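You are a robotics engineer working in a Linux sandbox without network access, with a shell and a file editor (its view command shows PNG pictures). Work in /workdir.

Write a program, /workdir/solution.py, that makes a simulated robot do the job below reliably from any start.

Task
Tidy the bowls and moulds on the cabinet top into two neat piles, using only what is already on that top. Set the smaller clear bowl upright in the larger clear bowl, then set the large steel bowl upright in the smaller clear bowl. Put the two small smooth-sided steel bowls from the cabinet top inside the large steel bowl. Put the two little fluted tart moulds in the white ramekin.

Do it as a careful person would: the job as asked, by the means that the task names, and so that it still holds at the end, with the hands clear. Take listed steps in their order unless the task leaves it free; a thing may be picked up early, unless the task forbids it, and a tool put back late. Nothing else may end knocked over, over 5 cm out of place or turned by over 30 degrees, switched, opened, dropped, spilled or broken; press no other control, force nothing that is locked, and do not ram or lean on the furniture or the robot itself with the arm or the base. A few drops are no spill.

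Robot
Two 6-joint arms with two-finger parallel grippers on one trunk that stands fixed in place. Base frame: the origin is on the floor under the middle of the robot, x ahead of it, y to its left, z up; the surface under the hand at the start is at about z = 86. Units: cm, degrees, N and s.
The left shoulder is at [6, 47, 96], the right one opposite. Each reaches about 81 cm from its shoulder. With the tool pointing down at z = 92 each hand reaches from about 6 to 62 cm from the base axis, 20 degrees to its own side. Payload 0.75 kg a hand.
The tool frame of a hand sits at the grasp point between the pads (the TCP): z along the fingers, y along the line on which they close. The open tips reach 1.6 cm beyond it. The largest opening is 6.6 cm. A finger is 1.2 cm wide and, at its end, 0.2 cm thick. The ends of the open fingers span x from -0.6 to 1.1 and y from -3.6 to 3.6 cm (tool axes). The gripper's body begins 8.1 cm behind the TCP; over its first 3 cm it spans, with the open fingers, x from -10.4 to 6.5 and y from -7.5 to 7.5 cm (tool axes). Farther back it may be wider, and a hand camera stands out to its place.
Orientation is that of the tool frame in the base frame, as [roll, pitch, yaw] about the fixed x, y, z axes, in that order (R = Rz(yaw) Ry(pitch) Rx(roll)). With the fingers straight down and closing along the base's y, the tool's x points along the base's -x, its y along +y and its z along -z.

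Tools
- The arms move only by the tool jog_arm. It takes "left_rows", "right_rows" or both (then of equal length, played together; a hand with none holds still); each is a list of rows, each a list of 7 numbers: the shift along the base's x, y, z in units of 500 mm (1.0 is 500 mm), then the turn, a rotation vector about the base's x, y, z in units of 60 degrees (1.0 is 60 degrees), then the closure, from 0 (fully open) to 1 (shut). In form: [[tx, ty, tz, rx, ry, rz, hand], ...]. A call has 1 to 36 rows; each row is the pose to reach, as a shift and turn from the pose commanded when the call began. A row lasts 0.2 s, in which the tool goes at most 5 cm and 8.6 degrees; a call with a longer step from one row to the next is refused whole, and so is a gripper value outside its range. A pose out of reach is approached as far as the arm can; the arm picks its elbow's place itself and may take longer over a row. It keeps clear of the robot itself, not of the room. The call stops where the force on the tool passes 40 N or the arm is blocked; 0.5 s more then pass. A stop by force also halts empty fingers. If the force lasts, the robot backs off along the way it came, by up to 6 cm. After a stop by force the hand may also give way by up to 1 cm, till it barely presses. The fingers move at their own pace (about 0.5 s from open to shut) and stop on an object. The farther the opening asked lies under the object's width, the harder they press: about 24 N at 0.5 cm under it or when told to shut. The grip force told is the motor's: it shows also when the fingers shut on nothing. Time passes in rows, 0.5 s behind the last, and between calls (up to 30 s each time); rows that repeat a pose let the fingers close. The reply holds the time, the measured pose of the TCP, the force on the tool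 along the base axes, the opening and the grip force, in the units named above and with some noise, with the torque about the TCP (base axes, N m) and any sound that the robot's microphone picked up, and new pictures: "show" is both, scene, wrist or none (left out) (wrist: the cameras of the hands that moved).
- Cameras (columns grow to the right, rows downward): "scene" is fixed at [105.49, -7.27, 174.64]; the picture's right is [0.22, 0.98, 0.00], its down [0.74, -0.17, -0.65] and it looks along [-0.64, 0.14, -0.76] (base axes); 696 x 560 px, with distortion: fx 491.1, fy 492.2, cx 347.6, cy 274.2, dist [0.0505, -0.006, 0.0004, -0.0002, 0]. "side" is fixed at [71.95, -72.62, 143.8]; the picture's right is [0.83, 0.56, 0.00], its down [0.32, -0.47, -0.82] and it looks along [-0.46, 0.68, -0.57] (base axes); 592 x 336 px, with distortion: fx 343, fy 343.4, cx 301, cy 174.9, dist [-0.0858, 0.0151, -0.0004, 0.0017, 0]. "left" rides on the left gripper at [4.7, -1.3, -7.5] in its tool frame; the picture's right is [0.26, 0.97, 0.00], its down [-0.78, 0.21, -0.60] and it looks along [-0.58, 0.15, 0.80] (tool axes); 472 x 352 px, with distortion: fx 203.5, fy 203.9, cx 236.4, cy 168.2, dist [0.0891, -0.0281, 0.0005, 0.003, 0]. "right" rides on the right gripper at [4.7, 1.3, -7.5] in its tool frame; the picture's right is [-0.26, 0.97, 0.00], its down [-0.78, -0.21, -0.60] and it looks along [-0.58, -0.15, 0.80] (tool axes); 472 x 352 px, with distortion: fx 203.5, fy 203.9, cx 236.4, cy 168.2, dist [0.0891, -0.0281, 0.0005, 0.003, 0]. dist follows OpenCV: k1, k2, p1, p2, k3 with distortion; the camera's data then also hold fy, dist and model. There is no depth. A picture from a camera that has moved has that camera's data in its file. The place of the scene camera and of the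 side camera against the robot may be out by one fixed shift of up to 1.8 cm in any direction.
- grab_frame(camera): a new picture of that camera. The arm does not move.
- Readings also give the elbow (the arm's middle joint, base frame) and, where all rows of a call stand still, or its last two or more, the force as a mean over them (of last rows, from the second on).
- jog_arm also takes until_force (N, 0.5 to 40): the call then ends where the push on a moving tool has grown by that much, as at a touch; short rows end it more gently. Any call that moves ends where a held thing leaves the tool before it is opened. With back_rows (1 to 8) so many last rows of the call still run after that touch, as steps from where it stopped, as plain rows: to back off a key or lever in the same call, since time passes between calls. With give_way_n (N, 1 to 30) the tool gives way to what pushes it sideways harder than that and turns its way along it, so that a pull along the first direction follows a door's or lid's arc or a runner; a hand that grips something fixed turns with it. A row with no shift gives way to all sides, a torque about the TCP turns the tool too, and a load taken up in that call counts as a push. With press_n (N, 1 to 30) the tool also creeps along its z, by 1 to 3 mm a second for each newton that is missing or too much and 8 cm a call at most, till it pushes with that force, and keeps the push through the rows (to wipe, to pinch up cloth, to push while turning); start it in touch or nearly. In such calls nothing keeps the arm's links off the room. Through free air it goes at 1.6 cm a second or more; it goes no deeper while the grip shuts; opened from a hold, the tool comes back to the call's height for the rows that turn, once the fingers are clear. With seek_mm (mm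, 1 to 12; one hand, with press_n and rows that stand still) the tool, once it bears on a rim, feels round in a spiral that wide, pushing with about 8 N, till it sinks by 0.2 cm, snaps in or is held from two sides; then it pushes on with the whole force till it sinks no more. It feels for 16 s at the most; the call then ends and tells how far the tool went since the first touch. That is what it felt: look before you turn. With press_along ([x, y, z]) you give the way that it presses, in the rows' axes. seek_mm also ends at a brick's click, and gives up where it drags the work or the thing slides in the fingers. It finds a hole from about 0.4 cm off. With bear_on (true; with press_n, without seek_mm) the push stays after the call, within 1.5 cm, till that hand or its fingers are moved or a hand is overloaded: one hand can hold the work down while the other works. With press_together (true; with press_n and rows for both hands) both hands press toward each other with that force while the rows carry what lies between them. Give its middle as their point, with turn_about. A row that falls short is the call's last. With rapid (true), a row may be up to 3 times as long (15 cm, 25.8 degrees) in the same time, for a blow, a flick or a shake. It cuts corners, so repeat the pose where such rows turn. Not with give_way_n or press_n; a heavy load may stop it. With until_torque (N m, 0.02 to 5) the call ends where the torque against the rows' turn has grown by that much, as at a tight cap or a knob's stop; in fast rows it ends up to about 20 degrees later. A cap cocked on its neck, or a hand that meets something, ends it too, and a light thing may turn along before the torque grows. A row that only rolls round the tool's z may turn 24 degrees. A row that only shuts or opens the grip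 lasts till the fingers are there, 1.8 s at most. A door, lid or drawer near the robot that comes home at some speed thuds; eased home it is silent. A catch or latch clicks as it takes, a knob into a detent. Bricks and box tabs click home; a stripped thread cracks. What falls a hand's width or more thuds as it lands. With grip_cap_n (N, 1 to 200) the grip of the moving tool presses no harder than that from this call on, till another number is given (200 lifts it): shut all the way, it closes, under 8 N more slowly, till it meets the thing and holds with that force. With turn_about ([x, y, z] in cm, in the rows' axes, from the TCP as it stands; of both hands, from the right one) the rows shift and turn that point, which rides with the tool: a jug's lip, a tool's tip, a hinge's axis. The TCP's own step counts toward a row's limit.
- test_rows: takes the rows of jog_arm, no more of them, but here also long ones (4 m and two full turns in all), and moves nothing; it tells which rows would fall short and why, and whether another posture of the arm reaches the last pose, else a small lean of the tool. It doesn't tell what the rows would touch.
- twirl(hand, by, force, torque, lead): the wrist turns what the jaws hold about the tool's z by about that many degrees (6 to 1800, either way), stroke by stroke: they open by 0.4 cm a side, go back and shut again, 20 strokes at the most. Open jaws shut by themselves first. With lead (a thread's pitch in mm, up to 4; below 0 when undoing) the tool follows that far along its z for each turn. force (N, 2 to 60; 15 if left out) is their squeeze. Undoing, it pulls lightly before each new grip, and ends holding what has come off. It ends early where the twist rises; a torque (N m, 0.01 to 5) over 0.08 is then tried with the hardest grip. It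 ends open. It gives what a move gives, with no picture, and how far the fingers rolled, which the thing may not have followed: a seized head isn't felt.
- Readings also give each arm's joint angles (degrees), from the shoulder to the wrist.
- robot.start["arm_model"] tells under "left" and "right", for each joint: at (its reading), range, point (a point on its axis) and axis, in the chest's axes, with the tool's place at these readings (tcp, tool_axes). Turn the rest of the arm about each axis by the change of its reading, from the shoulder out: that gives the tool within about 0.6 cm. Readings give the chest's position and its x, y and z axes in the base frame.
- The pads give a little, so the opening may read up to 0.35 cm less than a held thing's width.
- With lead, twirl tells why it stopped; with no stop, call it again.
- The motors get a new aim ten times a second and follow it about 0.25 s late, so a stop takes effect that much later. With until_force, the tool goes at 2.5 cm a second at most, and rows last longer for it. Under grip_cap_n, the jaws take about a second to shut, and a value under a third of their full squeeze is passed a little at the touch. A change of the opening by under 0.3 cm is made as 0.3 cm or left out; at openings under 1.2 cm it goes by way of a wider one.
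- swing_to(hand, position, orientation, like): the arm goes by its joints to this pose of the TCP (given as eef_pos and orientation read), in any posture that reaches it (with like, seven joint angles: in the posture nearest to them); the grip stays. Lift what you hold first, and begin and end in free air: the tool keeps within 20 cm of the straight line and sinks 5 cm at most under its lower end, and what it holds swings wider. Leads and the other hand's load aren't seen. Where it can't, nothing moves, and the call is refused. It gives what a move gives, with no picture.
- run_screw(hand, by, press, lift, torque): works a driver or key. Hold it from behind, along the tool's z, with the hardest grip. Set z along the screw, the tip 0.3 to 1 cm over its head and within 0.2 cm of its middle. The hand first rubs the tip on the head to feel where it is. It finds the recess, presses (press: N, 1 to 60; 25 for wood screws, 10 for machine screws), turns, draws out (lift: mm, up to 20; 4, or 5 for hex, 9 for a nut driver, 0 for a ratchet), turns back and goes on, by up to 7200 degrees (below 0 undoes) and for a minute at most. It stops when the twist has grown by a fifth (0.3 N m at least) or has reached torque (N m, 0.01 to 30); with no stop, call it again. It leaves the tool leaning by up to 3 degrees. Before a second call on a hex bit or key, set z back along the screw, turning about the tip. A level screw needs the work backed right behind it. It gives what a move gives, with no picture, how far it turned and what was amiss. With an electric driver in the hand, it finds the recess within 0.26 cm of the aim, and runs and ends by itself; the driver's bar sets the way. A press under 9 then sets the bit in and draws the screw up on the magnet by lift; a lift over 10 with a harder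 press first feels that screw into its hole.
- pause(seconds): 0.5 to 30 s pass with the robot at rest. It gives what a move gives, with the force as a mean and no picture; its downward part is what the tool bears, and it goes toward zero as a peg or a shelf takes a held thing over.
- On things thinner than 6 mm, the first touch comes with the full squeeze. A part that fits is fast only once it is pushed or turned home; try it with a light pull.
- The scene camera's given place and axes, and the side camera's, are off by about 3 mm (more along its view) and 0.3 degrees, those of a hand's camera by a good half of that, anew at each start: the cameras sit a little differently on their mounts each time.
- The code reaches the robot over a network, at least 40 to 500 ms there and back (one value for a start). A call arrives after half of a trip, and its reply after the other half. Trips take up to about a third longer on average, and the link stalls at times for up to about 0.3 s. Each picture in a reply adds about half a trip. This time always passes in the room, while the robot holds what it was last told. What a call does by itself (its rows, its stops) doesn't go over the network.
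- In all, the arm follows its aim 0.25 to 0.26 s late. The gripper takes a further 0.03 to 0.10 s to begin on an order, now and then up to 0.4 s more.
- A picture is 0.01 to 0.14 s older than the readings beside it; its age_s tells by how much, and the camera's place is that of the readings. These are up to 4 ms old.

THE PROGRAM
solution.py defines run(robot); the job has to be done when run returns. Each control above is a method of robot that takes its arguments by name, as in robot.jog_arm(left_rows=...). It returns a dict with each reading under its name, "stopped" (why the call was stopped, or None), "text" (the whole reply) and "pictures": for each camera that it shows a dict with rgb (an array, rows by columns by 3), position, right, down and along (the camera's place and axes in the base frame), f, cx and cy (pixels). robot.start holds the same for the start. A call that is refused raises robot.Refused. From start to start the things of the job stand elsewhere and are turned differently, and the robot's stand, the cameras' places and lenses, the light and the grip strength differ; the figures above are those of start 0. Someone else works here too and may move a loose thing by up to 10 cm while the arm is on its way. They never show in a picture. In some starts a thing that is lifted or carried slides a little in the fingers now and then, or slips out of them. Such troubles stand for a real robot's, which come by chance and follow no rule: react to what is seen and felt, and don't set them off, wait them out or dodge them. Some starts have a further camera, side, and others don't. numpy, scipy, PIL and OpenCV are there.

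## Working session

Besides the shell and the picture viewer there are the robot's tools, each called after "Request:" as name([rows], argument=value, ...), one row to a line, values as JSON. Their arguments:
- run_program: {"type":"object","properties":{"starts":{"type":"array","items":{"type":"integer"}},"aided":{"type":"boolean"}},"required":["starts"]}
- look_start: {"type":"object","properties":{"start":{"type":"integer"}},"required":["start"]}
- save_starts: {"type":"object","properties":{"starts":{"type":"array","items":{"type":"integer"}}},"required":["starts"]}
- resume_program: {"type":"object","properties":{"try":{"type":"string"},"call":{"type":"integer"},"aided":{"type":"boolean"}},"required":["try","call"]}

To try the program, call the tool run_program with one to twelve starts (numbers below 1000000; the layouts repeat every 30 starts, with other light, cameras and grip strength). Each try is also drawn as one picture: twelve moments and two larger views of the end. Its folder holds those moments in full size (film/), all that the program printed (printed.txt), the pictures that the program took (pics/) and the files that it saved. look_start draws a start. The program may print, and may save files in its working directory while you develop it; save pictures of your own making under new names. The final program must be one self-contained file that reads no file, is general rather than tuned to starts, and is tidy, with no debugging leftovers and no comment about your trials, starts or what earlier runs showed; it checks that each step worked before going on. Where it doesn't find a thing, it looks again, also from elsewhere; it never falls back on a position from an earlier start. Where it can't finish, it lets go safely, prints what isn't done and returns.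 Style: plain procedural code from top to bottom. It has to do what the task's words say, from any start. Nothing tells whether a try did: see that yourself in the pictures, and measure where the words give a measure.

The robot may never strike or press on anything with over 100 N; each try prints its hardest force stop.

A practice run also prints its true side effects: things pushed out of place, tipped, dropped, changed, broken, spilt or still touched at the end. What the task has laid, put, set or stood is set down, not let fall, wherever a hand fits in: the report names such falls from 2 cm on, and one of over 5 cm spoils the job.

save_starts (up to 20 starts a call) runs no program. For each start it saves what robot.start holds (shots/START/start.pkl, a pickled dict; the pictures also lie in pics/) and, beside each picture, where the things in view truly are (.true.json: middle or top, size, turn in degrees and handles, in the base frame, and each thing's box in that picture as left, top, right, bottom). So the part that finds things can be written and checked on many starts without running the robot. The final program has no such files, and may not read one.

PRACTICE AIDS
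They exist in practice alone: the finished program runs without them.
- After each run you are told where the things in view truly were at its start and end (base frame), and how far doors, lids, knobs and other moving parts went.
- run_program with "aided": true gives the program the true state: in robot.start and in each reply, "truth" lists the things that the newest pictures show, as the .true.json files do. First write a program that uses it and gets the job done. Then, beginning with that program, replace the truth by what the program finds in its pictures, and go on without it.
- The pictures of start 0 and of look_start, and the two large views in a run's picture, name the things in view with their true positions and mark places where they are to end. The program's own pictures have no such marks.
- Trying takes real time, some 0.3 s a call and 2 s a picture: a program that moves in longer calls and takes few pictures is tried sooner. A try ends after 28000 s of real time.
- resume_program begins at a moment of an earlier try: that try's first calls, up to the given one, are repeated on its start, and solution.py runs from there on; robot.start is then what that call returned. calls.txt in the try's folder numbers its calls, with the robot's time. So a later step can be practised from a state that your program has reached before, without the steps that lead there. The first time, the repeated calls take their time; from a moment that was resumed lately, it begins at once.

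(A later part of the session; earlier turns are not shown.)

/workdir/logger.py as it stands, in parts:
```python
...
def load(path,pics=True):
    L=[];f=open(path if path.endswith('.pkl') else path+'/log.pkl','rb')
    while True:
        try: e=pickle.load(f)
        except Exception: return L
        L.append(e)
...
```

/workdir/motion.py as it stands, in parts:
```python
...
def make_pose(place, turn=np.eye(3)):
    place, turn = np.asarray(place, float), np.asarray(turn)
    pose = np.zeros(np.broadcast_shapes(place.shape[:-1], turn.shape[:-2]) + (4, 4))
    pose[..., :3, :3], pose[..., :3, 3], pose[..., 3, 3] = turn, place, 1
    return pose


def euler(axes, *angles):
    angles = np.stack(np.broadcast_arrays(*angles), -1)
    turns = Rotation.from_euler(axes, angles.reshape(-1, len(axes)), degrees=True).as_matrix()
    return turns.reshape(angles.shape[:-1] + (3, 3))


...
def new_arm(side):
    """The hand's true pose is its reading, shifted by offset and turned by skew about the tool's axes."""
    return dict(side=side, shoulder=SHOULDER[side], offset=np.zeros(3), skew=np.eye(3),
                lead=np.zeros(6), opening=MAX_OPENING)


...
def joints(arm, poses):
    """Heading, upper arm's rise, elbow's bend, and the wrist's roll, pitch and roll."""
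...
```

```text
335 mould r [ 0 -1] w 0.17 grab [-0.3 -0.1] tilts 1 22 23 0 drift [ 0.2  0.  -0. ] fall 0.7 plan [  0.6  -0.  -21.7  -2.3] end [-0.3  0.1  0. ] base [ 0.  -0.1  0. ] e [ 0.1 -0.2 -0. ] [-0.4  0.1  0.3] F [-14.0, -5.6, -1.4]
360 mould r [ 0 -1] w 0.6 grab [ 0.  -0.3] tilts 3 13 16 13 drift [ 0.1 -0.1 -0.1] fall 0.1 plan [  1.1   0.2 -17.2  -6.1] end [-0.1  0.   0.6] base [-0.1  0.1  0. ] e [ 0.3 -0.2  0. ] [0.1 0.1 0.2] F [-12.2, -6.1, 2.9]
END 520.4 [('big', '[58.  -1.9 90. ] t0'), ('mid', '[57.9 -2.3 89.8] t0'), ('steel', '[57.9 -2.6 89.8] t0'), ('ram', '[ 49.6 -24.6  88.5] t0'), ('cup', '[58.2 -2.6 88.9] t0'), ('cup', '[42.2 21.  87.7] t0'), ('mould', '[ 49.3 -24.5  89.6] t13'), ('mould', '[ 49.4 -24.5  87.8] t0')]

start 21: the program ran to its end; ended at 307 s after 229 calls; force stops 0; side effects: none; picture: runs/006_start21/film.png
truly, at the start (base frame, cm): clear bowl middle [63.9, 16.5, 89.4], turned -29.0 degrees; glass bowl top [63.6, -7.6, 86.4], turned 85.0 degrees; issue bowl middle [61.6, -27.5, 89.0], turned -9.0 degrees; glass bowl top [63.9, 16.5, 86.4], turned -29.0 degrees; small steel bowl middle [40.0, 1.8, 87.7], turned -57.0 degrees; store bowl top [61.6, -27.5, 86.4], turned -9.0 degrees; small steel bowl middle [44.2, 23.1, 87.7], turned 98.0 degrees; tart mould middle [38.3, -10.5, 87.4], turned -82.0 degrees; ramekin top [44.6, -19.9, 86.4], turned -79.0 degrees; tart mould middle [38.9, -42.4, 87.4], turned 163.0 degrees; ramekin middle [44.6, -20.1, 88.5], turned -79.0 degrees; clear bowl middle [63.6, -7.6, 90.0], turned 85.0 degrees
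truly, at the end (base frame, cm): clear bowl middle [64.7, -8.2, 89.8], turned -62.0 degrees; issue bowl middle [64.8, -8.7, 89.8], turned -26.0 degrees; small steel bowl middle [64.6, -9.0, 88.9], turned -127.0 degrees; small steel bowl middle [64.9, -8.9, 92.0], turned -157.0 degrees; tart mould middle [44.0, -21.8, 87.8], turned -132.0 degrees; ramekin top [44.1, -21.7, 86.4], turned -91.0 degrees; tart mould middle [44.1, -21.8, 89.3], turned -13.0 degrees; ramekin middle [44.1, -21.9, 88.5], turned -91.0 degrees
truly, parts that move: baking cabinet drawer one slides from 0 (shut) to 368 (open) mm: 0 at the start, 0 to 0 on the way, 0 at the end; baking cabinet drawer five slides from 0 (shut) to 368 (open) mm: 0 at the start, 0 to 0 on the way, 0 at the end; baking cabinet drawer two slides from 0 (shut) to 368 (open) mm: 0 at the start, 0 to 0 on the way, 0 at the end; baking cabinet drawer six slides from 0 (shut) to 368 (open) mm: 0 at the start, 0 to 0 on the way, 0 at the end; baking cabinet drawer nine slides from 0 (shut) to 368 (open) mm: 0 at the start, 0 to 0 on the way, 0 at the end
24 mid l [0 1] w 0.43 grab [-0.6  0.1] tilts 4 4 3 0 drift [ 0.2 -0.2  0.1] fall 0.3 plan [0. 0. 0. 0.] end [0.2 0.1 0. ] base  e [-0.1  0.1  0. ] [-0.   0.2  0.3] F [1.7, -0.1, 6.3]
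51 mid r [-40  -1] w 0.65 grab [ 0.3 -0.3] tilts 6 12 11 0 drift [0.1 0.  0.1] fall 0.8 plan [ 0.4  0.2 -5.7 -1.1] end [ 1.  -0.2  0. ] base [ 0.6 -0.3  0. ] e [-0.1 -0.1 -0.1] [-0.4  0.1  0.5] F [-16.1, -9.1, 2.0]
83 steel r [-28  -1] w 0.57 grab [ 0.1 -0.3] tilts 7 9 9 0 drift [0.  0.3 0. ] fall 0.5 plan [ 0.1  0.3 -0.2 -2.7] end [ 0.5  0.  -0. ] base [0.1 0.  0. ] e [ 0.1 -0.3  0.2] [-0.2  0.1  0.4] F [-6.3, -5.5, 3.5]
114 cup r [-28  -1] w 0.59 grab [0.1 0. ] tilts 1 17 17 0 drift [-0.1  0.1 -0.1] fall 1.3 plan [  1.1   0.6  -8.6 -10.3] end [ 0.1 -0.5  0. ] base [ 0.  -0.1  0. ] e [ 0.2 -0.2 -0.1] [-0.3  0.3  0.1] F [4.0, 2.5, 1.8]
141 cup l [0 1] w 0.19 grab [0.5 0.5] tilts 0 7 5 0 drift [ 0.6 -0.8  0.3] fall 0.3 plan [0. 0. 0. 0.] end [0.3 0.2 0. ] base  e [0.3 0.6 0.1] [0.2 0.1 0.4] F [-2.7, 4.6, 4.8]
168 retreat STOP stopped in row 6 (right hand): the held thing left the tool; the commanded pose is now the measured one
170 cup r [-28  -1] w 0.41 grab [0.  0.2] tilts 3 10 6 10 drift [0.1 0.1 0.3] fall 0.0 plan [ 0.6  0.  -3.7 -8.8] end [-0.4 -0.6  1.5] base [0.1 0.  0. ] e [ 0.2 -0.3  0. ] [-0.   0.2  1.5] F [-9.4, -2.7, 20.6]
197 open MOVED ram [ 44.8 -20.3  88.5] [44.9, -21.6, 88.5] 0
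199 mould r [ 0 -1] w 0.51 grab [-0.2 -0.6] tilts 4 24 25 0 drift [-0.3 -0.1  0.2] fall 0.7 plan [  0.6   0.  -22.9  -2. ] end [ 0.1 -1.3  0. ] base [ 0.2 -1.5  0. ] e [0.2 0.1 0.1] [-0.2  0.2  0.2] F [-15.7, -5.0, 7.6]
227 mould r [ 0 -1] w 0.19 grab [0.3 0.1] tilts 3 20 15 11 drift [-0.5 -0.  -0.2] fall 0.1 plan [  0.8  -0.1 -18.1   2.3] end [-0.6 -0.4  0.3] base [-0.7 -0.3  0. ] e [-0.1  0.1  0.1] [ 0.1 -0.   0.2] F [-0.4, -0.3, 11.0]
END 306.4 [('big', '[64.4 -8.  90. ] t0'), ('mid', '[64.7 -8.2 89.8] t0'), ('steel', '[64.8 -8.7 89.8] t0'), ('ram', '[ 44.1 -21.9  88.5] t0'), ('cup', '[64.6 -9.  88.9] t0'), ('cup', '[64.9 -8.9 92. ] t8'), ('mould', '[ 44.  -21.8  87.8] t0'), ('mould', '[ 44.1 -21.8  89.3] t11')]

start 26: the program ran to its end; ended at 279 s after 186 calls; force stops 2, the hardest at 40 N; side effects: glass bowl was pushed out of place; picture: runs/006_start26/film.png
truly, at the start (base frame, cm): clear bowl middle [63.3, 22.8, 89.4], turned -136.0 degrees; glass bowl top [53.0, -2.0, 86.4], turned 90.0 degrees; issue bowl middle [49.9, -20.8, 89.0], turned -178.0 degrees; glass bowl top [63.3, 22.8, 86.4], turned -136.0 degrees; small steel bowl middle [33.4, 19.7, 87.7], turned -125.0 degrees; store bowl top [49.9, -20.8, 86.4], turned -178.0 degrees; small steel bowl middle [33.7, 31.3, 87.7], turned -164.0 degrees; tart mould middle [32.2, -3.8, 87.4], turned 81.0 degrees; ramekin top [34.9, -22.4, 86.4], turned -2.0 degrees; tart mould middle [35.8, -42.0, 87.4], turned 149.0 degrees; ramekin middle [35.1, -22.4, 88.5], turned -2.0 degrees; clear bowl middle [53.0, -2.0, 90.0], turned 90.0 degrees; baking cabinet drawer five middle [44.9, -4.0, 71.1], slid to 0.0 (shut 0.0, open 36.8)
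truly, at the end (base frame, cm): clear bowl middle [53.7, -13.4, 89.8], turned 178.0 degrees; glass bowl top [53.8, -13.2, 86.4], turned 77.0 degrees; issue bowl middle [53.5, -13.2, 89.8], turned -175.0 degrees; glass bowl top [53.7, -13.4, 86.8], turned 178.0 degrees; small steel bowl middle [53.4, -13.2, 88.9], turned 160.0 degrees; store bowl top [53.5, -13.2, 87.2], turned -175.0 degrees; small steel bowl middle [48.9, -1.3, 87.7], turned -40.0 degrees; tart mould middle [35.4, -22.6, 87.8], turned -108.0 degrees; ramekin top [35.4, -22.6, 86.4], turned 6.0 degrees; tart mould middle [35.4, -22.6, 89.3], turned -175.0 degrees; ramekin middle [35.6, -22.6, 88.5], turned 6.0 degrees; tea towel middle [57.1, -54.9, 86.1], its own corners [[74.8, -75.7, 86.1], [71.7, -33.4, 86.1], [40.1, -34.7, 86.1], [43.2, -77.0, 86.2]], 100% lying open; baking cabinet drawer nine middle [44.9, -46.0, 71.1], slid to 0.0 (shut 0.0, open 36.8)
truly, parts that move: baking cabinet drawer five slides from 0 (shut) to 368 (open) mm: 0 at the start, 0 to 0 on the way, 0 at the end; baking cabinet drawer nine slides from 0 (shut) to 368 (open) mm: 0 at the start, 0 to 0 on the way, 0 at the end; baking cabinet drawer one slides from 0 (shut) to 368 (open) mm: 0 at the start, 0 to 0 on the way, 0 at the end; baking cabinet drawer two slides from 0 (shut) to 368 (open) mm: 0 at the start, 0 to 0 on the way, 0 at the end; baking cabinet drawer six slides from 0 (shut) to 368 (open) mm: 0 at the start, 0 to 0 on the way, 0 at the end
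33 mid l [0 1] w 0.22 grab [-0.2  1.1] tilts 2 1 3 0 drift [-0.2  0.2  0. ] fall 0.5 plan [ 0.1  0.9 -0.3 -0.1] end [-0.4 -0.6  0. ] base [-0.5 -0.4  0. ] e [-0.2 -0.3  0.1] [0.  0.2 1. ] F [18.5, -19.4, 15.4]
65 steel r [ 0 -1] w 0.22 grab [-0.7 -0.8] tilts 4 4 2 0 drift [-0.1 -0.  -0. ] fall 0.7 plan [ 0.1 -0.3  1.3  0.2] end [-0.3 -0.3 -0. ] base [0. 0. 0.] e [0.  0.2 0.2] [ 0.1 -0.2  0.4] F [-0.2, 0.6, -0.1]
93 cup l [-28   1] w 0.19 grab [-0.4 -0.9] tilts 4 10 11 0 drift [-0.8  0.3 -0. ] fall 0.5 plan [ 0.4  0.5 -8.  -3.3] end [-0.1  0.4  0. ] base [0. 0. 0.] e [-0.2  0.   0. ] [ 0.1  0.  -0.1] F [25.1, -25.2, 5.4]
119 carry STOP stopped in row 27 (left hand): the force on the tool passed its limit at 40 N (the readings are from after the stop); the commanded pose is now the measured one
121 gate MOVED big [52.5 -2.4 90. ] [53.8, -13.2, 90.0] 0
121 gate MOVED mid [52.6 -2.7 89.8] [53.7, -13.4, 89.8] 0
121 gate MOVED steel [52.3 -2.5 89.8] [53.5, -13.2, 89.8] 0
121 gate MOVED cup [52.2 -2.5 88.9] [52.0, -0.6, 91.2] 9
122 lower STOP stopped in row 4 (left hand): the force on the tool passed its limit at 40 N (the readings are from after the stop); the commanded pose is now the measured one
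126 down MOVED cup [52.  -0.6 91.2] [48.4, -1.3, 89.0] 3
127 open MOVED cup [48.4 -1.3 89. ] [48.9, -1.3, 87.7] 0
129 cup l [28  1] w 0.62 grab [ 0.1 -0.7] tilts 4 0 0 0 drift [-0.3 13.1  2.3] fall 0.0 plan [-0.7 -0.1  0.7 -0.1] end [-0.1  0.1 -0.7] base [  1.3 -10.8   0. ] e [-0.1  0.  -0.7] [3.7 0.6 1.9] F [15.7, -22.9, -1.6]
157 mould r [ 0 -1] w 0.15 grab [-0.3 -0.6] tilts 2 18 24 0 drift [ 0.2 -0.2  0.1] fall 0.7 plan [  0.6  -0.  -22.9  -1.6] end [ 0.  -0.2  0. ] base [ 0.1 -0.1  0. ] e [0.1 0.1 0.2] [ 0.  -0.2  0.1] F [1.3, 2.3, 7.4]
184 mould r [ 0 -1] w 0.62 grab [0.  0.4] tilts 3 18 11 7 drift [-0.1 -0.  -0. ] fall 0.2 plan [  0.7  -0.1 -16.1  -1. ] end [0.3 0.  0.5] base [ 0.4 -0.1  0. ] e [0.  0.  0.2] [ 0.  -0.1  0.4] F [1.0, -0.5, 21.0]
END 279.1 [('big', '[ 53.8 -13.2  90. ] t0'), ('mid', '[ 53.7 -13.4  89.8] t0'), ('steel', '[ 53.5 -13.2  89.8] t0'), ('ram', '[ 35.6 -22.6  88.5] t0'), ('cup', '[48.9 -1.3 87.7] t0'), ('cup', '[ 53.4 -13.2  88.9] t0'), ('mould', '[ 35.4 -22.6  87.8] t0'), ('mould', '[ 35.4 -22.6  89.3] t7')]
```

```bash
cd /workdir && du -sh runs/006_start0 && cat > an.py <<'EOF'
from motion import *
from logger import *
import glob
np.set_printoptions(precision=1,suppress=True,linewidth=220)
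def P(e,side): return make_pose(e[side+'_eef_pos'],euler('xyz',*e[side+'_orientation']))
def side_of(e): return 'left' if 'left_rows' in (e['call'] or {}) else 'right' if 'right_rows' in (e['call'] or {}) else None
def show(L,a,b):
    for e in L[a:b]:
        s=side_of(e)
        if not s: print(e['n'],e['tag'],'pic',list(e['pictures']));continue
        arm=new_arm(s);p=P(e,s)[None];rows=np.array(e['call'][s+'_rows'])
        print(e['n'],e['tag'],s[0],len(rows),'cmd',rows[-1,:3]*50,'p',p[0,:3,3],'q',joints(arm,p)[0],'F',e[s+'_ft_force'],e[s+'_opening'],e[s+'_finger_force'],(e['stopped'] or '')[:40],[l[:150] for l in e['text'].split('\n') if 'reach' in l or 'short' in l or 'sound' in l or 'hear' in l or 'clear' in l])
if __name__=='__main__':
    import sys; show(load('runs/'+sys.argv[1]),int(sys.argv[2]),int(sys.argv[3]))
EOF
python3 an.py 006_start0 99 135 | cut -c1-330; python3 an.py 006_start26 112 124 | cut -c1-330
```

```text
70M	runs/006_start0
99 survey pic ['side']
100 to_dest l 29 cmd [ 30.5 -51.4 -13.9] p [53.7 -2.5 98.6] q [-51.   19.2   3.   17.8  72.6 157. ] F [-7.2, 8.4, 0.2] 2.59 0.1  ['left hand out of reach, approached as far as the arm can: row 27 (row 27: the arm is stretched; short by 1.1 cm and 3.0 degrees)']
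101 dest pic ['left']
102 to_hover l 36 cmd [-8.4 22.   1.1] p [44.2 14.6 97.1] q [-51.3  19.9   8.7  36.1 125.9  65.3] F [9.5, -12.7, 0.8] 2.59 0.1  ['left hand out of reach, approached as far as the arm can: row 18 (row 18: joint 5 at its end (1 is at the shoulder); short by 0.4 cm and 3.0 degrees)']
103 to_hover l 14 cmd [-2.8  7.6 -5. ] p [44.1 14.8 96.5] q [-51.   20.2  10.5  35.2 125.7  63.1] F [12.0, -14.5, -1.0] 2.59 0.2  ['left hand out of reach, approached as far as the arm can: row 1 (row 1: joint 5 at its end (1 is at the shoulder); short by 0.4 cm and 5.0 degrees)']
104 hover pic ['left']
105 to_entry l 36 cmd [-0.9  5.5 -0.5] p [43.6 15.5 97.7] q [-50.5  23.8  15.1  33.7 125.5  58.9] F [21.5, -26.7, 0.3] 2.59 0.0  ['left hand out of reach, approached as far as the arm can: row 3 (row 3: joint 5 at its end (1 is at the shoulder); short by 0.4 cm and 3.0 degrees)']
106 to_entry l 36 cmd [-0.8  5.8 -2.5] p [43.4 15.9 97.5] q [-50.2  24.7  17.3  32.6 125.5  55.9] F [23.6, -29.1, 3.4] 2.59 0.1  ['left hand out of reach, approached as far as the arm can: row 2 (row 2: joint 5 at its end (1 is at the shoulder); short by 0.1 cm and 3.0 degrees)']
107 to_entry l 5 cmd [-0.1  0.7 -0.3] p [43.3 16.3 97.4] q [-49.7  25.   18.1  31.9 125.8  54. ] F [8.7, -10.1, -3.4] 2.59 0.0  ['left hand out of reach, approached as far as the arm can: row 2 (row 2: joint 5 at its end (1 is at the shoulder); short by 0.1 cm and 3.0 degrees)']
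108 to_entry l 36 cmd [-0.4  4.2 -2.4] p [43.1 16.6 97.2] q [-49.3  25.6  19.8  30.7 125.6  52. ] F [-0.7, 0.6, -6.1] 2.59 0.0  ['left hand out of reach, approached as far as the arm can: row 3 (row 3: joint 5 at its end (1 is at the shoulder); short by 0.7 cm and 3.0 degrees)']
109 to_entry l 36 cmd [-0.3  4.4 -2.6] p [42.9 16.8 96.8] q [-48.8  25.9  20.8  29.2 125.7  48.9] F [23.4, -28.2, 2.3] 2.59 0.0  ['left hand out of reach, approached as far as the arm can: row 3 (row 3: joint 5 at its end (1 is at the shoulder); short by 0.1 cm and 4.0 degrees)']
110 to_entry l 16 cmd [-0.1  1.9 -1.1] p [42.7 17.2 96.5] q [-48.3  26.4  22.4  27.9 125.7  45.8] F [24.8, -29.0, 2.9] 2.59 0.1  ['left hand out of reach, approached as far as the arm can: row 3 (row 3: joint 5 at its end (1 is at the shoulder); short by 0.1 cm and 4.0 degrees)']
111 to_entry l 36 cmd [-0.2  4.  -2.1] p [42.6 17.4 96.4] q [-47.9  26.7  23.3  27.1 125.7  43.7] F [8.4, -9.4, -2.9] 2.59 0.1  ['left hand out of reach, approached as far as the arm can: row 3 (row 3: joint 5 at its end (1 is at the shoulder); short by 0.4 cm and 3.0 degrees)']
112 to_entry l 36 cmd [-0.1  4.2 -2.2] p [42.5 17.8 96. ] q [-47.3  27.1  24.6  25.4 125.7  40.3] F [14.0, -17.0, -1.5] 2.59 0.0  ['left hand out of reach, approached as far as the arm can: row 3 (row 3: joint 5 at its end (1 is at the shoulder); short by 0.2 cm and 4.0 degrees)']
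113 to_entry l 13 cmd [-0.   1.4 -0.8] p [42.3 18.2 95.8] q [-46.4  27.7  26.1  23.3 125.6  37.2] F [19.6, -21.0, 0.6] 2.59 0.1  ['left hand out of reach, approached as far as the arm can: row 3 (row 3: joint 5 at its end (1 is at the shoulder); short by 0.1 cm and 3.0 degrees)']
114 to_entry l 36 cmd [ 0.   3.7 -1.9] p [42.1 18.6 95.6] q [-45.8  28.1  27.4  21.8 125.6  34.1] F [24.5, -25.9, 1.9] 2.59 0.0  ['left hand out of reach, approached as far as the arm can: row 4 (row 4: joint 5 at its end (1 is at the shoulder); short by 0.4 cm and 4.0 degrees)']
115 to_entry l 36 cmd [ 0.1  4.  -2. ] p [41.9 19.1 95.1] q [-44.7  28.6  29.   19.4 125.5  29. ] F [23.2, -24.8, 1.9] 2.59 0.0  ['left hand out of reach, approached as far as the arm can: row 4 (row 4: joint 5 at its end (1 is at the shoulder); short by 0.2 cm and 4.0 degrees)']
116 to_entry l 9 cmd [ 0.   0.9 -0.5] p [41.6 19.6 94.9] q [-43.4  29.2  30.6  16.4 125.5  23.8] F [17.4, -15.9, -1.0] 2.59 0.1  ['left hand out of reach, approached as far as the arm can: row 4 (row 4: joint 5 at its end (1 is at the shoulder); short by 0.3 cm and 4.0 degrees)']
117 entry pic ['left']
118 to_pick l 36 cmd [ 0.2  2.7 -2.2] p [41.6 19.7 94.8] q [-43.2  29.2  30.7  16.  125.7  23.2] F [22.3, -21.7, -0.1] 2.59 0.1  ['left hand out of reach, approached as far as the arm can: row 2 (row 2: joint 5 at its end (1 is at the shoulder); short by 0.9 cm and 2.0 degrees)']
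119 to_pick l 36 cmd [ 0.2  2.8 -2.3] p [41.3 20.5 94.3] q [-41.2  29.9  33.1  11.6 125.4  15.1] F [26.3, -23.4, 0.8] 2.59 0.1  ['left hand out of reach, approached as far as the arm can: row 6 (row 6: joint 5 at its end (1 is at the shoulder); short by 0.3 cm and 2.0 degrees)']
120 to_pick l 22 cmd [ 0.1  1.7 -1.4] p [41.3 22.2 93. ] q [-31.4  31.1  38.2  -9.3 123.  -17.7] F [28.7, -18.1, 0.0] 2.59 0.0  []
121 to_pick l 36 cmd [ 0.6  3.  -2.7] p [41.9 25.3 90.6] q [-15.2  51.9  79.6 -35.6  82.4 -64.5] F [18.8, -5.5, -2.8] 2.59 0.1  []
122 to_pick l 19 cmd [ 0.3  1.6 -1.4] p [42.1 27.  89.5] q [-11.7  63.8 101.2 -47.5  56.2 -83.4] F [16.2, -2.6, -3.9] 2.59 0.0  []
123 to_pick l 4 cmd [ 0.  -0.2 -1. ] p [42.2 26.6 89.4] q [-11.6  63.9 102.8 -51.6  54.4 -78.1] F [7.7, -0.9, 3.1] 2.59 0.0  []
124 to_pick l 3 cmd [-0.1  0.2 -0.8] p [41.9 26.9 88.8] q [-11.1  62.9 102.8 -51.4  55.3 -78.8] F [-12.5, 1.0, 1.7] 2.59 0.0  []
125 close l 2 cmd [0. 0. 0.] p [41.9 26.9 88.8] q [-11.   62.9 102.8 -51.4  55.3 -79.4] F [-7.7, 1.8, 3.0] 0.41 23.8  []
126 gripped pic ['left']
127 lift l 6 cmd [ 0.3 -0.   4.2] p [42.  26.9 91.5] q [-11.   65.5 100.4 -48.4  59.  -83.6] F [-1.9, -1.0, -10.5] 0.24 24.6  []
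128 lifted pic ['left']
129 lifted pic ['scene']
130 carry l 36 cmd [-0.8 -9.6  3.3] p [44.9 18.4 92.1] q [-27.5  19.   17.1 -27.  125.7 -50.2] F [-17.0, 8.3, -1.3] 0.24 23.9  ['left hand out of reach, approached as far as the arm can: row 22 (row 22: joint 5 at its end (1 is at the shoulder); short by 0.4 cm and 6.0 degrees)']
131 carry l 36 cmd [ 12.7 -21.8   2.3] p [44.9 18.4 92. ] q [-27.6  19.   17.2 -26.7 125.7 -49.4] F [-9.1, 5.5, 0.1] 0.24 24.3  ['left hand out of reach, approached as far as the arm can: row 1 (row 1: joint 5 at its end (1 is at the shoulder); short by 0.3 cm and 4.0 degrees)']
132 carry l 2 cmd [ 0.2 -0.4 -1.4] p [44.8 18.4 91.8] q [-27.9  19.   17.7 -26.  125.5 -47.8] F [-9.3, 5.3, 0.8] 0.24 24.1  ['left hand out of reach, approached as far as the arm can: row 1 (row 1: joint 5 at its end (1 is at the shoulder); short by 0.4 cm and 2.0 degrees)']
133 carry l 36 cmd [-2.8 -1.9  1. ] p [44.6 18.3 91.5] q [-28.3  18.8  17.7 -25.3 125.6 -46.6] F [-11.3, 6.5, 0.8] 0.24 23.7  ['left hand out of reach, approached as far as the arm can: row 2 (row 2: joint 5 at its end (1 is at the shoulder); short by 0.8 cm and 2.0 degrees)']
134 carry l 36 cmd [  7.1 -11.3   2.6] p [44.5 18.3 91.3] q [-28.7  18.8  18.2 -24.4 125.5 -45.4] F [14.1, -6.7, 4.3] 0.24 23.8  ['left hand out of reach, approached as far as the arm can: row 2 (row 2: joint 5 at its end (1 is at the shoulder); short by 0.5 cm and 3.0 degrees)']
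112 gripped pic ['left']
113 lift l 6 cmd [0.3 0.  4. ] p [37.5 31.1 92.6] q [-11.4  71.9 101.7 -30.3  68.2 -81.5] F [-2.0, -0.5, -10.2] 0.68 25.0  []
114 lifted pic ['left']
115 lifted pic ['scene']
116 carry l 36 cmd [  7.2 -15.9   1.2] p [44.  17.8 93.5] q [-38.9  23.2  18.1   3.8 125.4   3.5] F [-5.7, 6.2, 1.2] 0.65 25.4  ['left hand out of reach, approached as far as the arm can: row 30 (row 30: joint 5 at its end (1 is at the shoulder); short by 0.5 cm and 2.0 degrees)']
117 carry l 31 cmd [  7.6 -14.2   2.4] p [44.  17.4 93.8] q [-40.2  22.6  16.3   7.  125.9  10.2] F [-19.4, 16.3, -5.0] 0.65 25.2  ['left hand out of reach, approached as far as the arm can: row 2 (row 2: joint 5 at its end (1 is at the shoulder); short by 0.5 cm and 2.0 degrees)']
118 carry l 36 cmd [ 3.7 -8.   1.7] p [47.7  9.5 94. ] q [-51.7  20.6  11.8  29.6 106.3  79.3] F [-8.7, 11.9, -6.5] 0.62 25.1  []
119 carry l 35 cmd [ 4.8 -8.5  0.8] p [51.3  3.2 93.5] q [-50.9  25.9  22.1  22.7  78.6 126.5] F [0.6, -0.5, 0.2] 0.62 24.7 stopped in row 27 (left hand): the force []
120 gate pic ['left']
121 gate pic ['scene']
122 lower l 15 cmd [-4.6 -0.7 -4.2] p [50.6  3.  92.7] q [-51.6  27.2  26.3  23.2  76.5 122.7] F [-18.6, 22.1, -6.0] 0.62 25.1 stopped in row 4 (left hand): the force  []
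123 lower l 10 cmd [-3.8 -0.7 -1. ] p [47.   2.4 90.1] q [-55.3  33.2  43.1  26.8  66.9  98.1] F [18.1, -27.0, -0.5] 0.62 25.2  []
```

```bash
cd /workdir && cat > /tmp/a.py <<'EOF'
import sys; sys.path.insert(0,'/workdir')
from an import *
D=[];G={}
for d in sorted(glob.glob('runs/006*')):
    L=load(d); prev=L[0]; fs=[]
    for e in L[1:]:
        s=side_of(e)
        if not s: continue
        arm=new_arm(s); q=joints(arm,P(e,s)[None])[0]; q0=joints(arm,P(prev,s)[None])[0]
        if e['tag'] not in('open','lower') or e['stopped']: D.append((q[2],np.linalg.norm(e[s+'_ft_force']),bool(e['stopped'])))
        if e['stopped'] and 'force' in e['stopped']: print(d[-7:],e['n'],e['tag'],s[0],len(e['call'][s+'_rows']),e['stopped'][11:18],'bend',q0[2].round(),q[2].round(),'cmd',np.array(e['call'][s+'_rows'])[-1,:3]*50,'mv',P(e,s)[:3,3]-P(prev,s)[:3,3])
        if e['tag']=='close': fs.append((s[0],e[s+'_opening'],e[s+'_finger_force']))
        prev=e
    G[d[-7:]]=fs
D=np.array(D)
for a in range(0,70,5):
    m=(D[:,0]>=a)&(D[:,0]<a+5)
    if m.any(): print(a,m.sum(),np.percentile(D[m,1],[50,90,100]))
for k in G: print(k,' '.join(f'{s}{o}/{f}' for s,o,f in G[k]))
EOF
python3 /tmp/a.py; python3 an.py 006_start10 160 188 | cut -c1-200 | grep -v pic
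```

```text
start10 26 lower l 10 row 10  bend 13.0 25.0 cmd [ 0.8  0.4 -6.1] mv [ 0.4  0.2 -5. ]
start10 83 carry l 4 row 4 ( bend 16.0 17.0 cmd [-0.7  0.4  2.2] mv [-0.6  0.2 -0.6]
start10 86 lower l 12 row 7 ( bend 17.0 20.0 cmd [-0.4  0.4 -1.2] mv [-0.5  0.4 -1.8]
start10 113 carry l 4 row 3 ( bend 26.0 27.0 cmd [0.  0.1 1.8] mv [-0.1  0.1  0.7]
start10 119 lower l 4 row 4 ( bend 32.0 32.0 cmd [-0.2  0.2 -1.2] mv [ 0.2  0.  -0.1]
start13 57 lower r 7 row 7 ( bend 15.0 24.0 cmd [-0.9  1.1 -1.1] mv [-0.9  0.9 -3.4]
_start2 26 lower l 7 row 6 ( bend 12.0 19.0 cmd [ 0.4 -0.5 -1.9] mv [ 0.1 -0.6 -2.7]
_start2 72 carry l 17 row 17  bend 39.0 26.0 cmd [12.6 13.8  2.4] mv [12.6 13.3  2.1]
_start2 78 lower l 8 row 3 ( bend 26.0 26.0 cmd [-0.5 -0.1 -6.3] mv [-0.1 -0.1  0.9]
_start2 109 lower l 12 row 6 ( bend 14.0 17.0 cmd [ 1.7 -0.6 -3.6] mv [ 0.6 -0.2 -1. ]
_start2 110 lower l 6 row 3 ( bend 17.0 21.0 cmd [ 0.8 -0.3 -3.7] mv [-0.2  0.  -2.4]
_start2 154 carry l 36 row 9 ( bend 15.0 20.0 cmd [ 2.3 -0.9  1.3] mv [-1.4  0.2 -1.5]
_start2 161 lower l 36 row 2 ( bend 19.0 18.0 cmd [10.1 -5.8  1.5] mv [ 0.2 -0.1 -0.2]
_start2 188 carry l 4 row 4 ( bend 24.0 25.0 cmd [0.  0.3 2.1] mv [0.  0.  0.2]
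_start2 194 lower l 4 row 4 ( bend 26.0 27.0 cmd [-0.2 -0.3 -1.5] mv [ 0.1 -0.2 -0.2]
start26 119 carry l 35 row 27  bend 12.0 22.0 cmd [ 4.8 -8.5  0.8] mv [ 3.6 -6.3 -0.5]
start26 122 lower l 15 row 4 ( bend 22.0 26.0 cmd [-4.6 -0.7 -4.2] mv [-0.7 -0.1 -0.9]
_start3 24 carry l 3 row 3 ( bend 11.0 16.0 cmd [-0.2  0.9  0.8] mv [-0.4  0.6 -2.1]
_start3 27 lower l 8 row 5 ( bend 16.0 20.0 cmd [ 0.1  0.1 -1.6] mv [-0.   0.1 -1.5]
_start3 121 lower l 9 row 7 ( bend 12.0 26.0 cmd [-0.5 -0.7 -4.5] mv [-0.4 -0.4 -1. ]
_start5 24 carry l 3 row 3 ( bend 10.0 16.0 cmd [ 0.1  0.3 -1.2] mv [-0.1  0.1 -1.2]
_start5 27 lower l 16 row 16  bend 16.0 21.0 cmd [-1.3 -0.4 -3.9] mv [-1.1 -0.3 -5. ]
0 26 [ 9.1 13.6 16.1]
5 34 [16.6 22.4 25.5]
10 96 [20.4 33.3 38.5]
15 76 [20.9 36.3 38.1]
20 81 [22.2 36.9 39.5]
25 51 [32.3 36.9 39. ]
30 40 [24.9 34.8 36.8]
35 43 [14.2 30.8 35.6]
40 34 [12.7 29.3 32.7]
45 33 [ 9.5 26.4 28.9]
50 18 [16.4 25.8 26.6]
55 35 [11.2 25.2 26.3]
60 42 [ 8.9 22.9 23.8]
65 51 [11.1 21.5 35.6]
_start0 l0.53/23.6 r0.24/24.1 r0.67/23.7 l0.41/23.8 l0.58/24.6 l0.84/24.0 l0.6/23.8 r0.17/24.3 r0.17/24.2
start10 l0.23/30.5 r0.67/30.9 l0.21/31.0 l0.53/31.3 r0.17/31.3 r0.0/24.3 r0.0/22.3
start13 l0.22/32.8 r0.55/32.7 l0.15/33.0 l0.2/32.9 r0.15/33.2 r0.51/32.6
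start15 l0.46/21.7 r0.62/22.2 r0.2/22.0 l0.41/21.6 l0.2/22.3 l0.78/21.8 l0.63/21.8 r0.17/22.1 r0.57/21.8
_start2 l0.24/22.8 r0.27/22.7 l0.33/22.9 l0.21/23.2 l0.21/22.9 l0.69/22.7 r0.18/23.0 r0.0/18.4 l0.57/23.3
start21 l0.46/23.1 r0.7/22.7 r0.62/22.9 r0.62/22.8 l0.16/22.5 r0.19/23.0 r0.51/23.1 r0.19/22.6
start26 l0.22/24.8 r0.25/24.9 l0.19/24.7 l0.68/24.7 r0.15/25.2 r0.56/25.5
_start3 l0.3/33.3 r0.21/32.9 r0.24/33.3 l0.51/33.3 r0.15/32.8 r0.51/32.7
_start5 l0.3/22.1 r0.22/21.8 r0.22/21.9 r0.44/22.0 r0.41/22.5 r0.18/21.7
_start9 l0.35/32.9 r0.22/32.7 r0.16/33.8 l0.3/32.9 r0.55/33.0 r0.15/33.2
165 close r 2 cmd [0. 0. 0.] p [37.  -0.4 88. ] q [ 56.9  45.4  66.7  -1.9  49.7 -84.7] F [2.3, 0.6, 24.7] 0.0 24.3  []
167 gripped r 2 cmd [0. 0. 0.] p [37.2  0.1 88.4] q [ 57.   45.4  66.2  -1.8  48.5 -84.7] F [3.3, 0.8, 16.8] 2.1 0.0  []
168 gripped r 5 cmd [-0.7 -1.4  4.4] p [35.7 -2.1 88.3] q [ 57.1  47.1  68.1  -1.9  54.4 -84.6] F [12.1, 17.7, -2.1] 2.35 0.1  []
169 park r 22 cmd [-11.  -44.7  21.1] p [ 24.9 -46.8 111. ] q [  1.5 110.4  98.3  -0.9 101.5 -43.9] F [11.3, 1.3, 7.9] 2.39 0.0  []
172 to_dest r 17 cmd [ 13.9  35.  -16.2] p [ 38.6 -12.2  94.9] q [ 46.6  54.1  65.4   0.4  77.8 -86.9] F [1.6, 2.3, 6.6] 2.39 0.0  []
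174 to_hover r 10 cmd [-2.9 13.1 -0.7] p [35.6  1.3 94. ] q [ 59.4  47.9  59.1  -3.3  59.2 -81.5] F [2.0, 2.6, 6.6] 2.39 0.1  []
176 to_entry r 5 cmd [ 0.9  0.7 -2.7] p [36.2  1.8 90.9] q [ 58.9  44.7  59.8  -2.4  55.5 -82.9] F [-8.1, -12.5, 1.7] 2.39 0.1  []
177 to_entry r 3 cmd [0.1 0.4 0.5] p [36.5  2.1 91.4] q [ 58.9  44.6  58.8  -2.5  55.6 -82.4] F [-10.9, -18.7, -2.8] 2.39 0.0  []
178 to_entry r 3 cmd [-0.3 -0.2 -0.4] p [36.4  2.1 91.3] q [ 59.2  44.4  58.6  -3.2  55.8 -81.5] F [-1.3, -5.8, 2.1] 2.39 0.1  []
184 close r 2 cmd [0. 0. 0.] p [36.7  2.4 88.3] q [ 58.9  41.1  58.3  -2.8  53.9 -82.2] F [5.1, 8.4, 3.8] 0.0 22.3 stopped in row 2 (right hand): the held  []
186 gripped r 2 cmd [0. 0. 0.] p [36.7  2.5 88.5] q [ 58.9  41.3  58.3  -2.6  53.6 -82.2] F [1.1, 2.5, 0.6] 2.35 0.0  []
187 gripped r 5 cmd [-0.8 -0.5  4.5] p [35.9  2.  91.2] q [ 59.5  44.6  59.   -3.2  56.5 -82.5] F [9.4, 13.7, -4.7] 2.39 0.0  []
```

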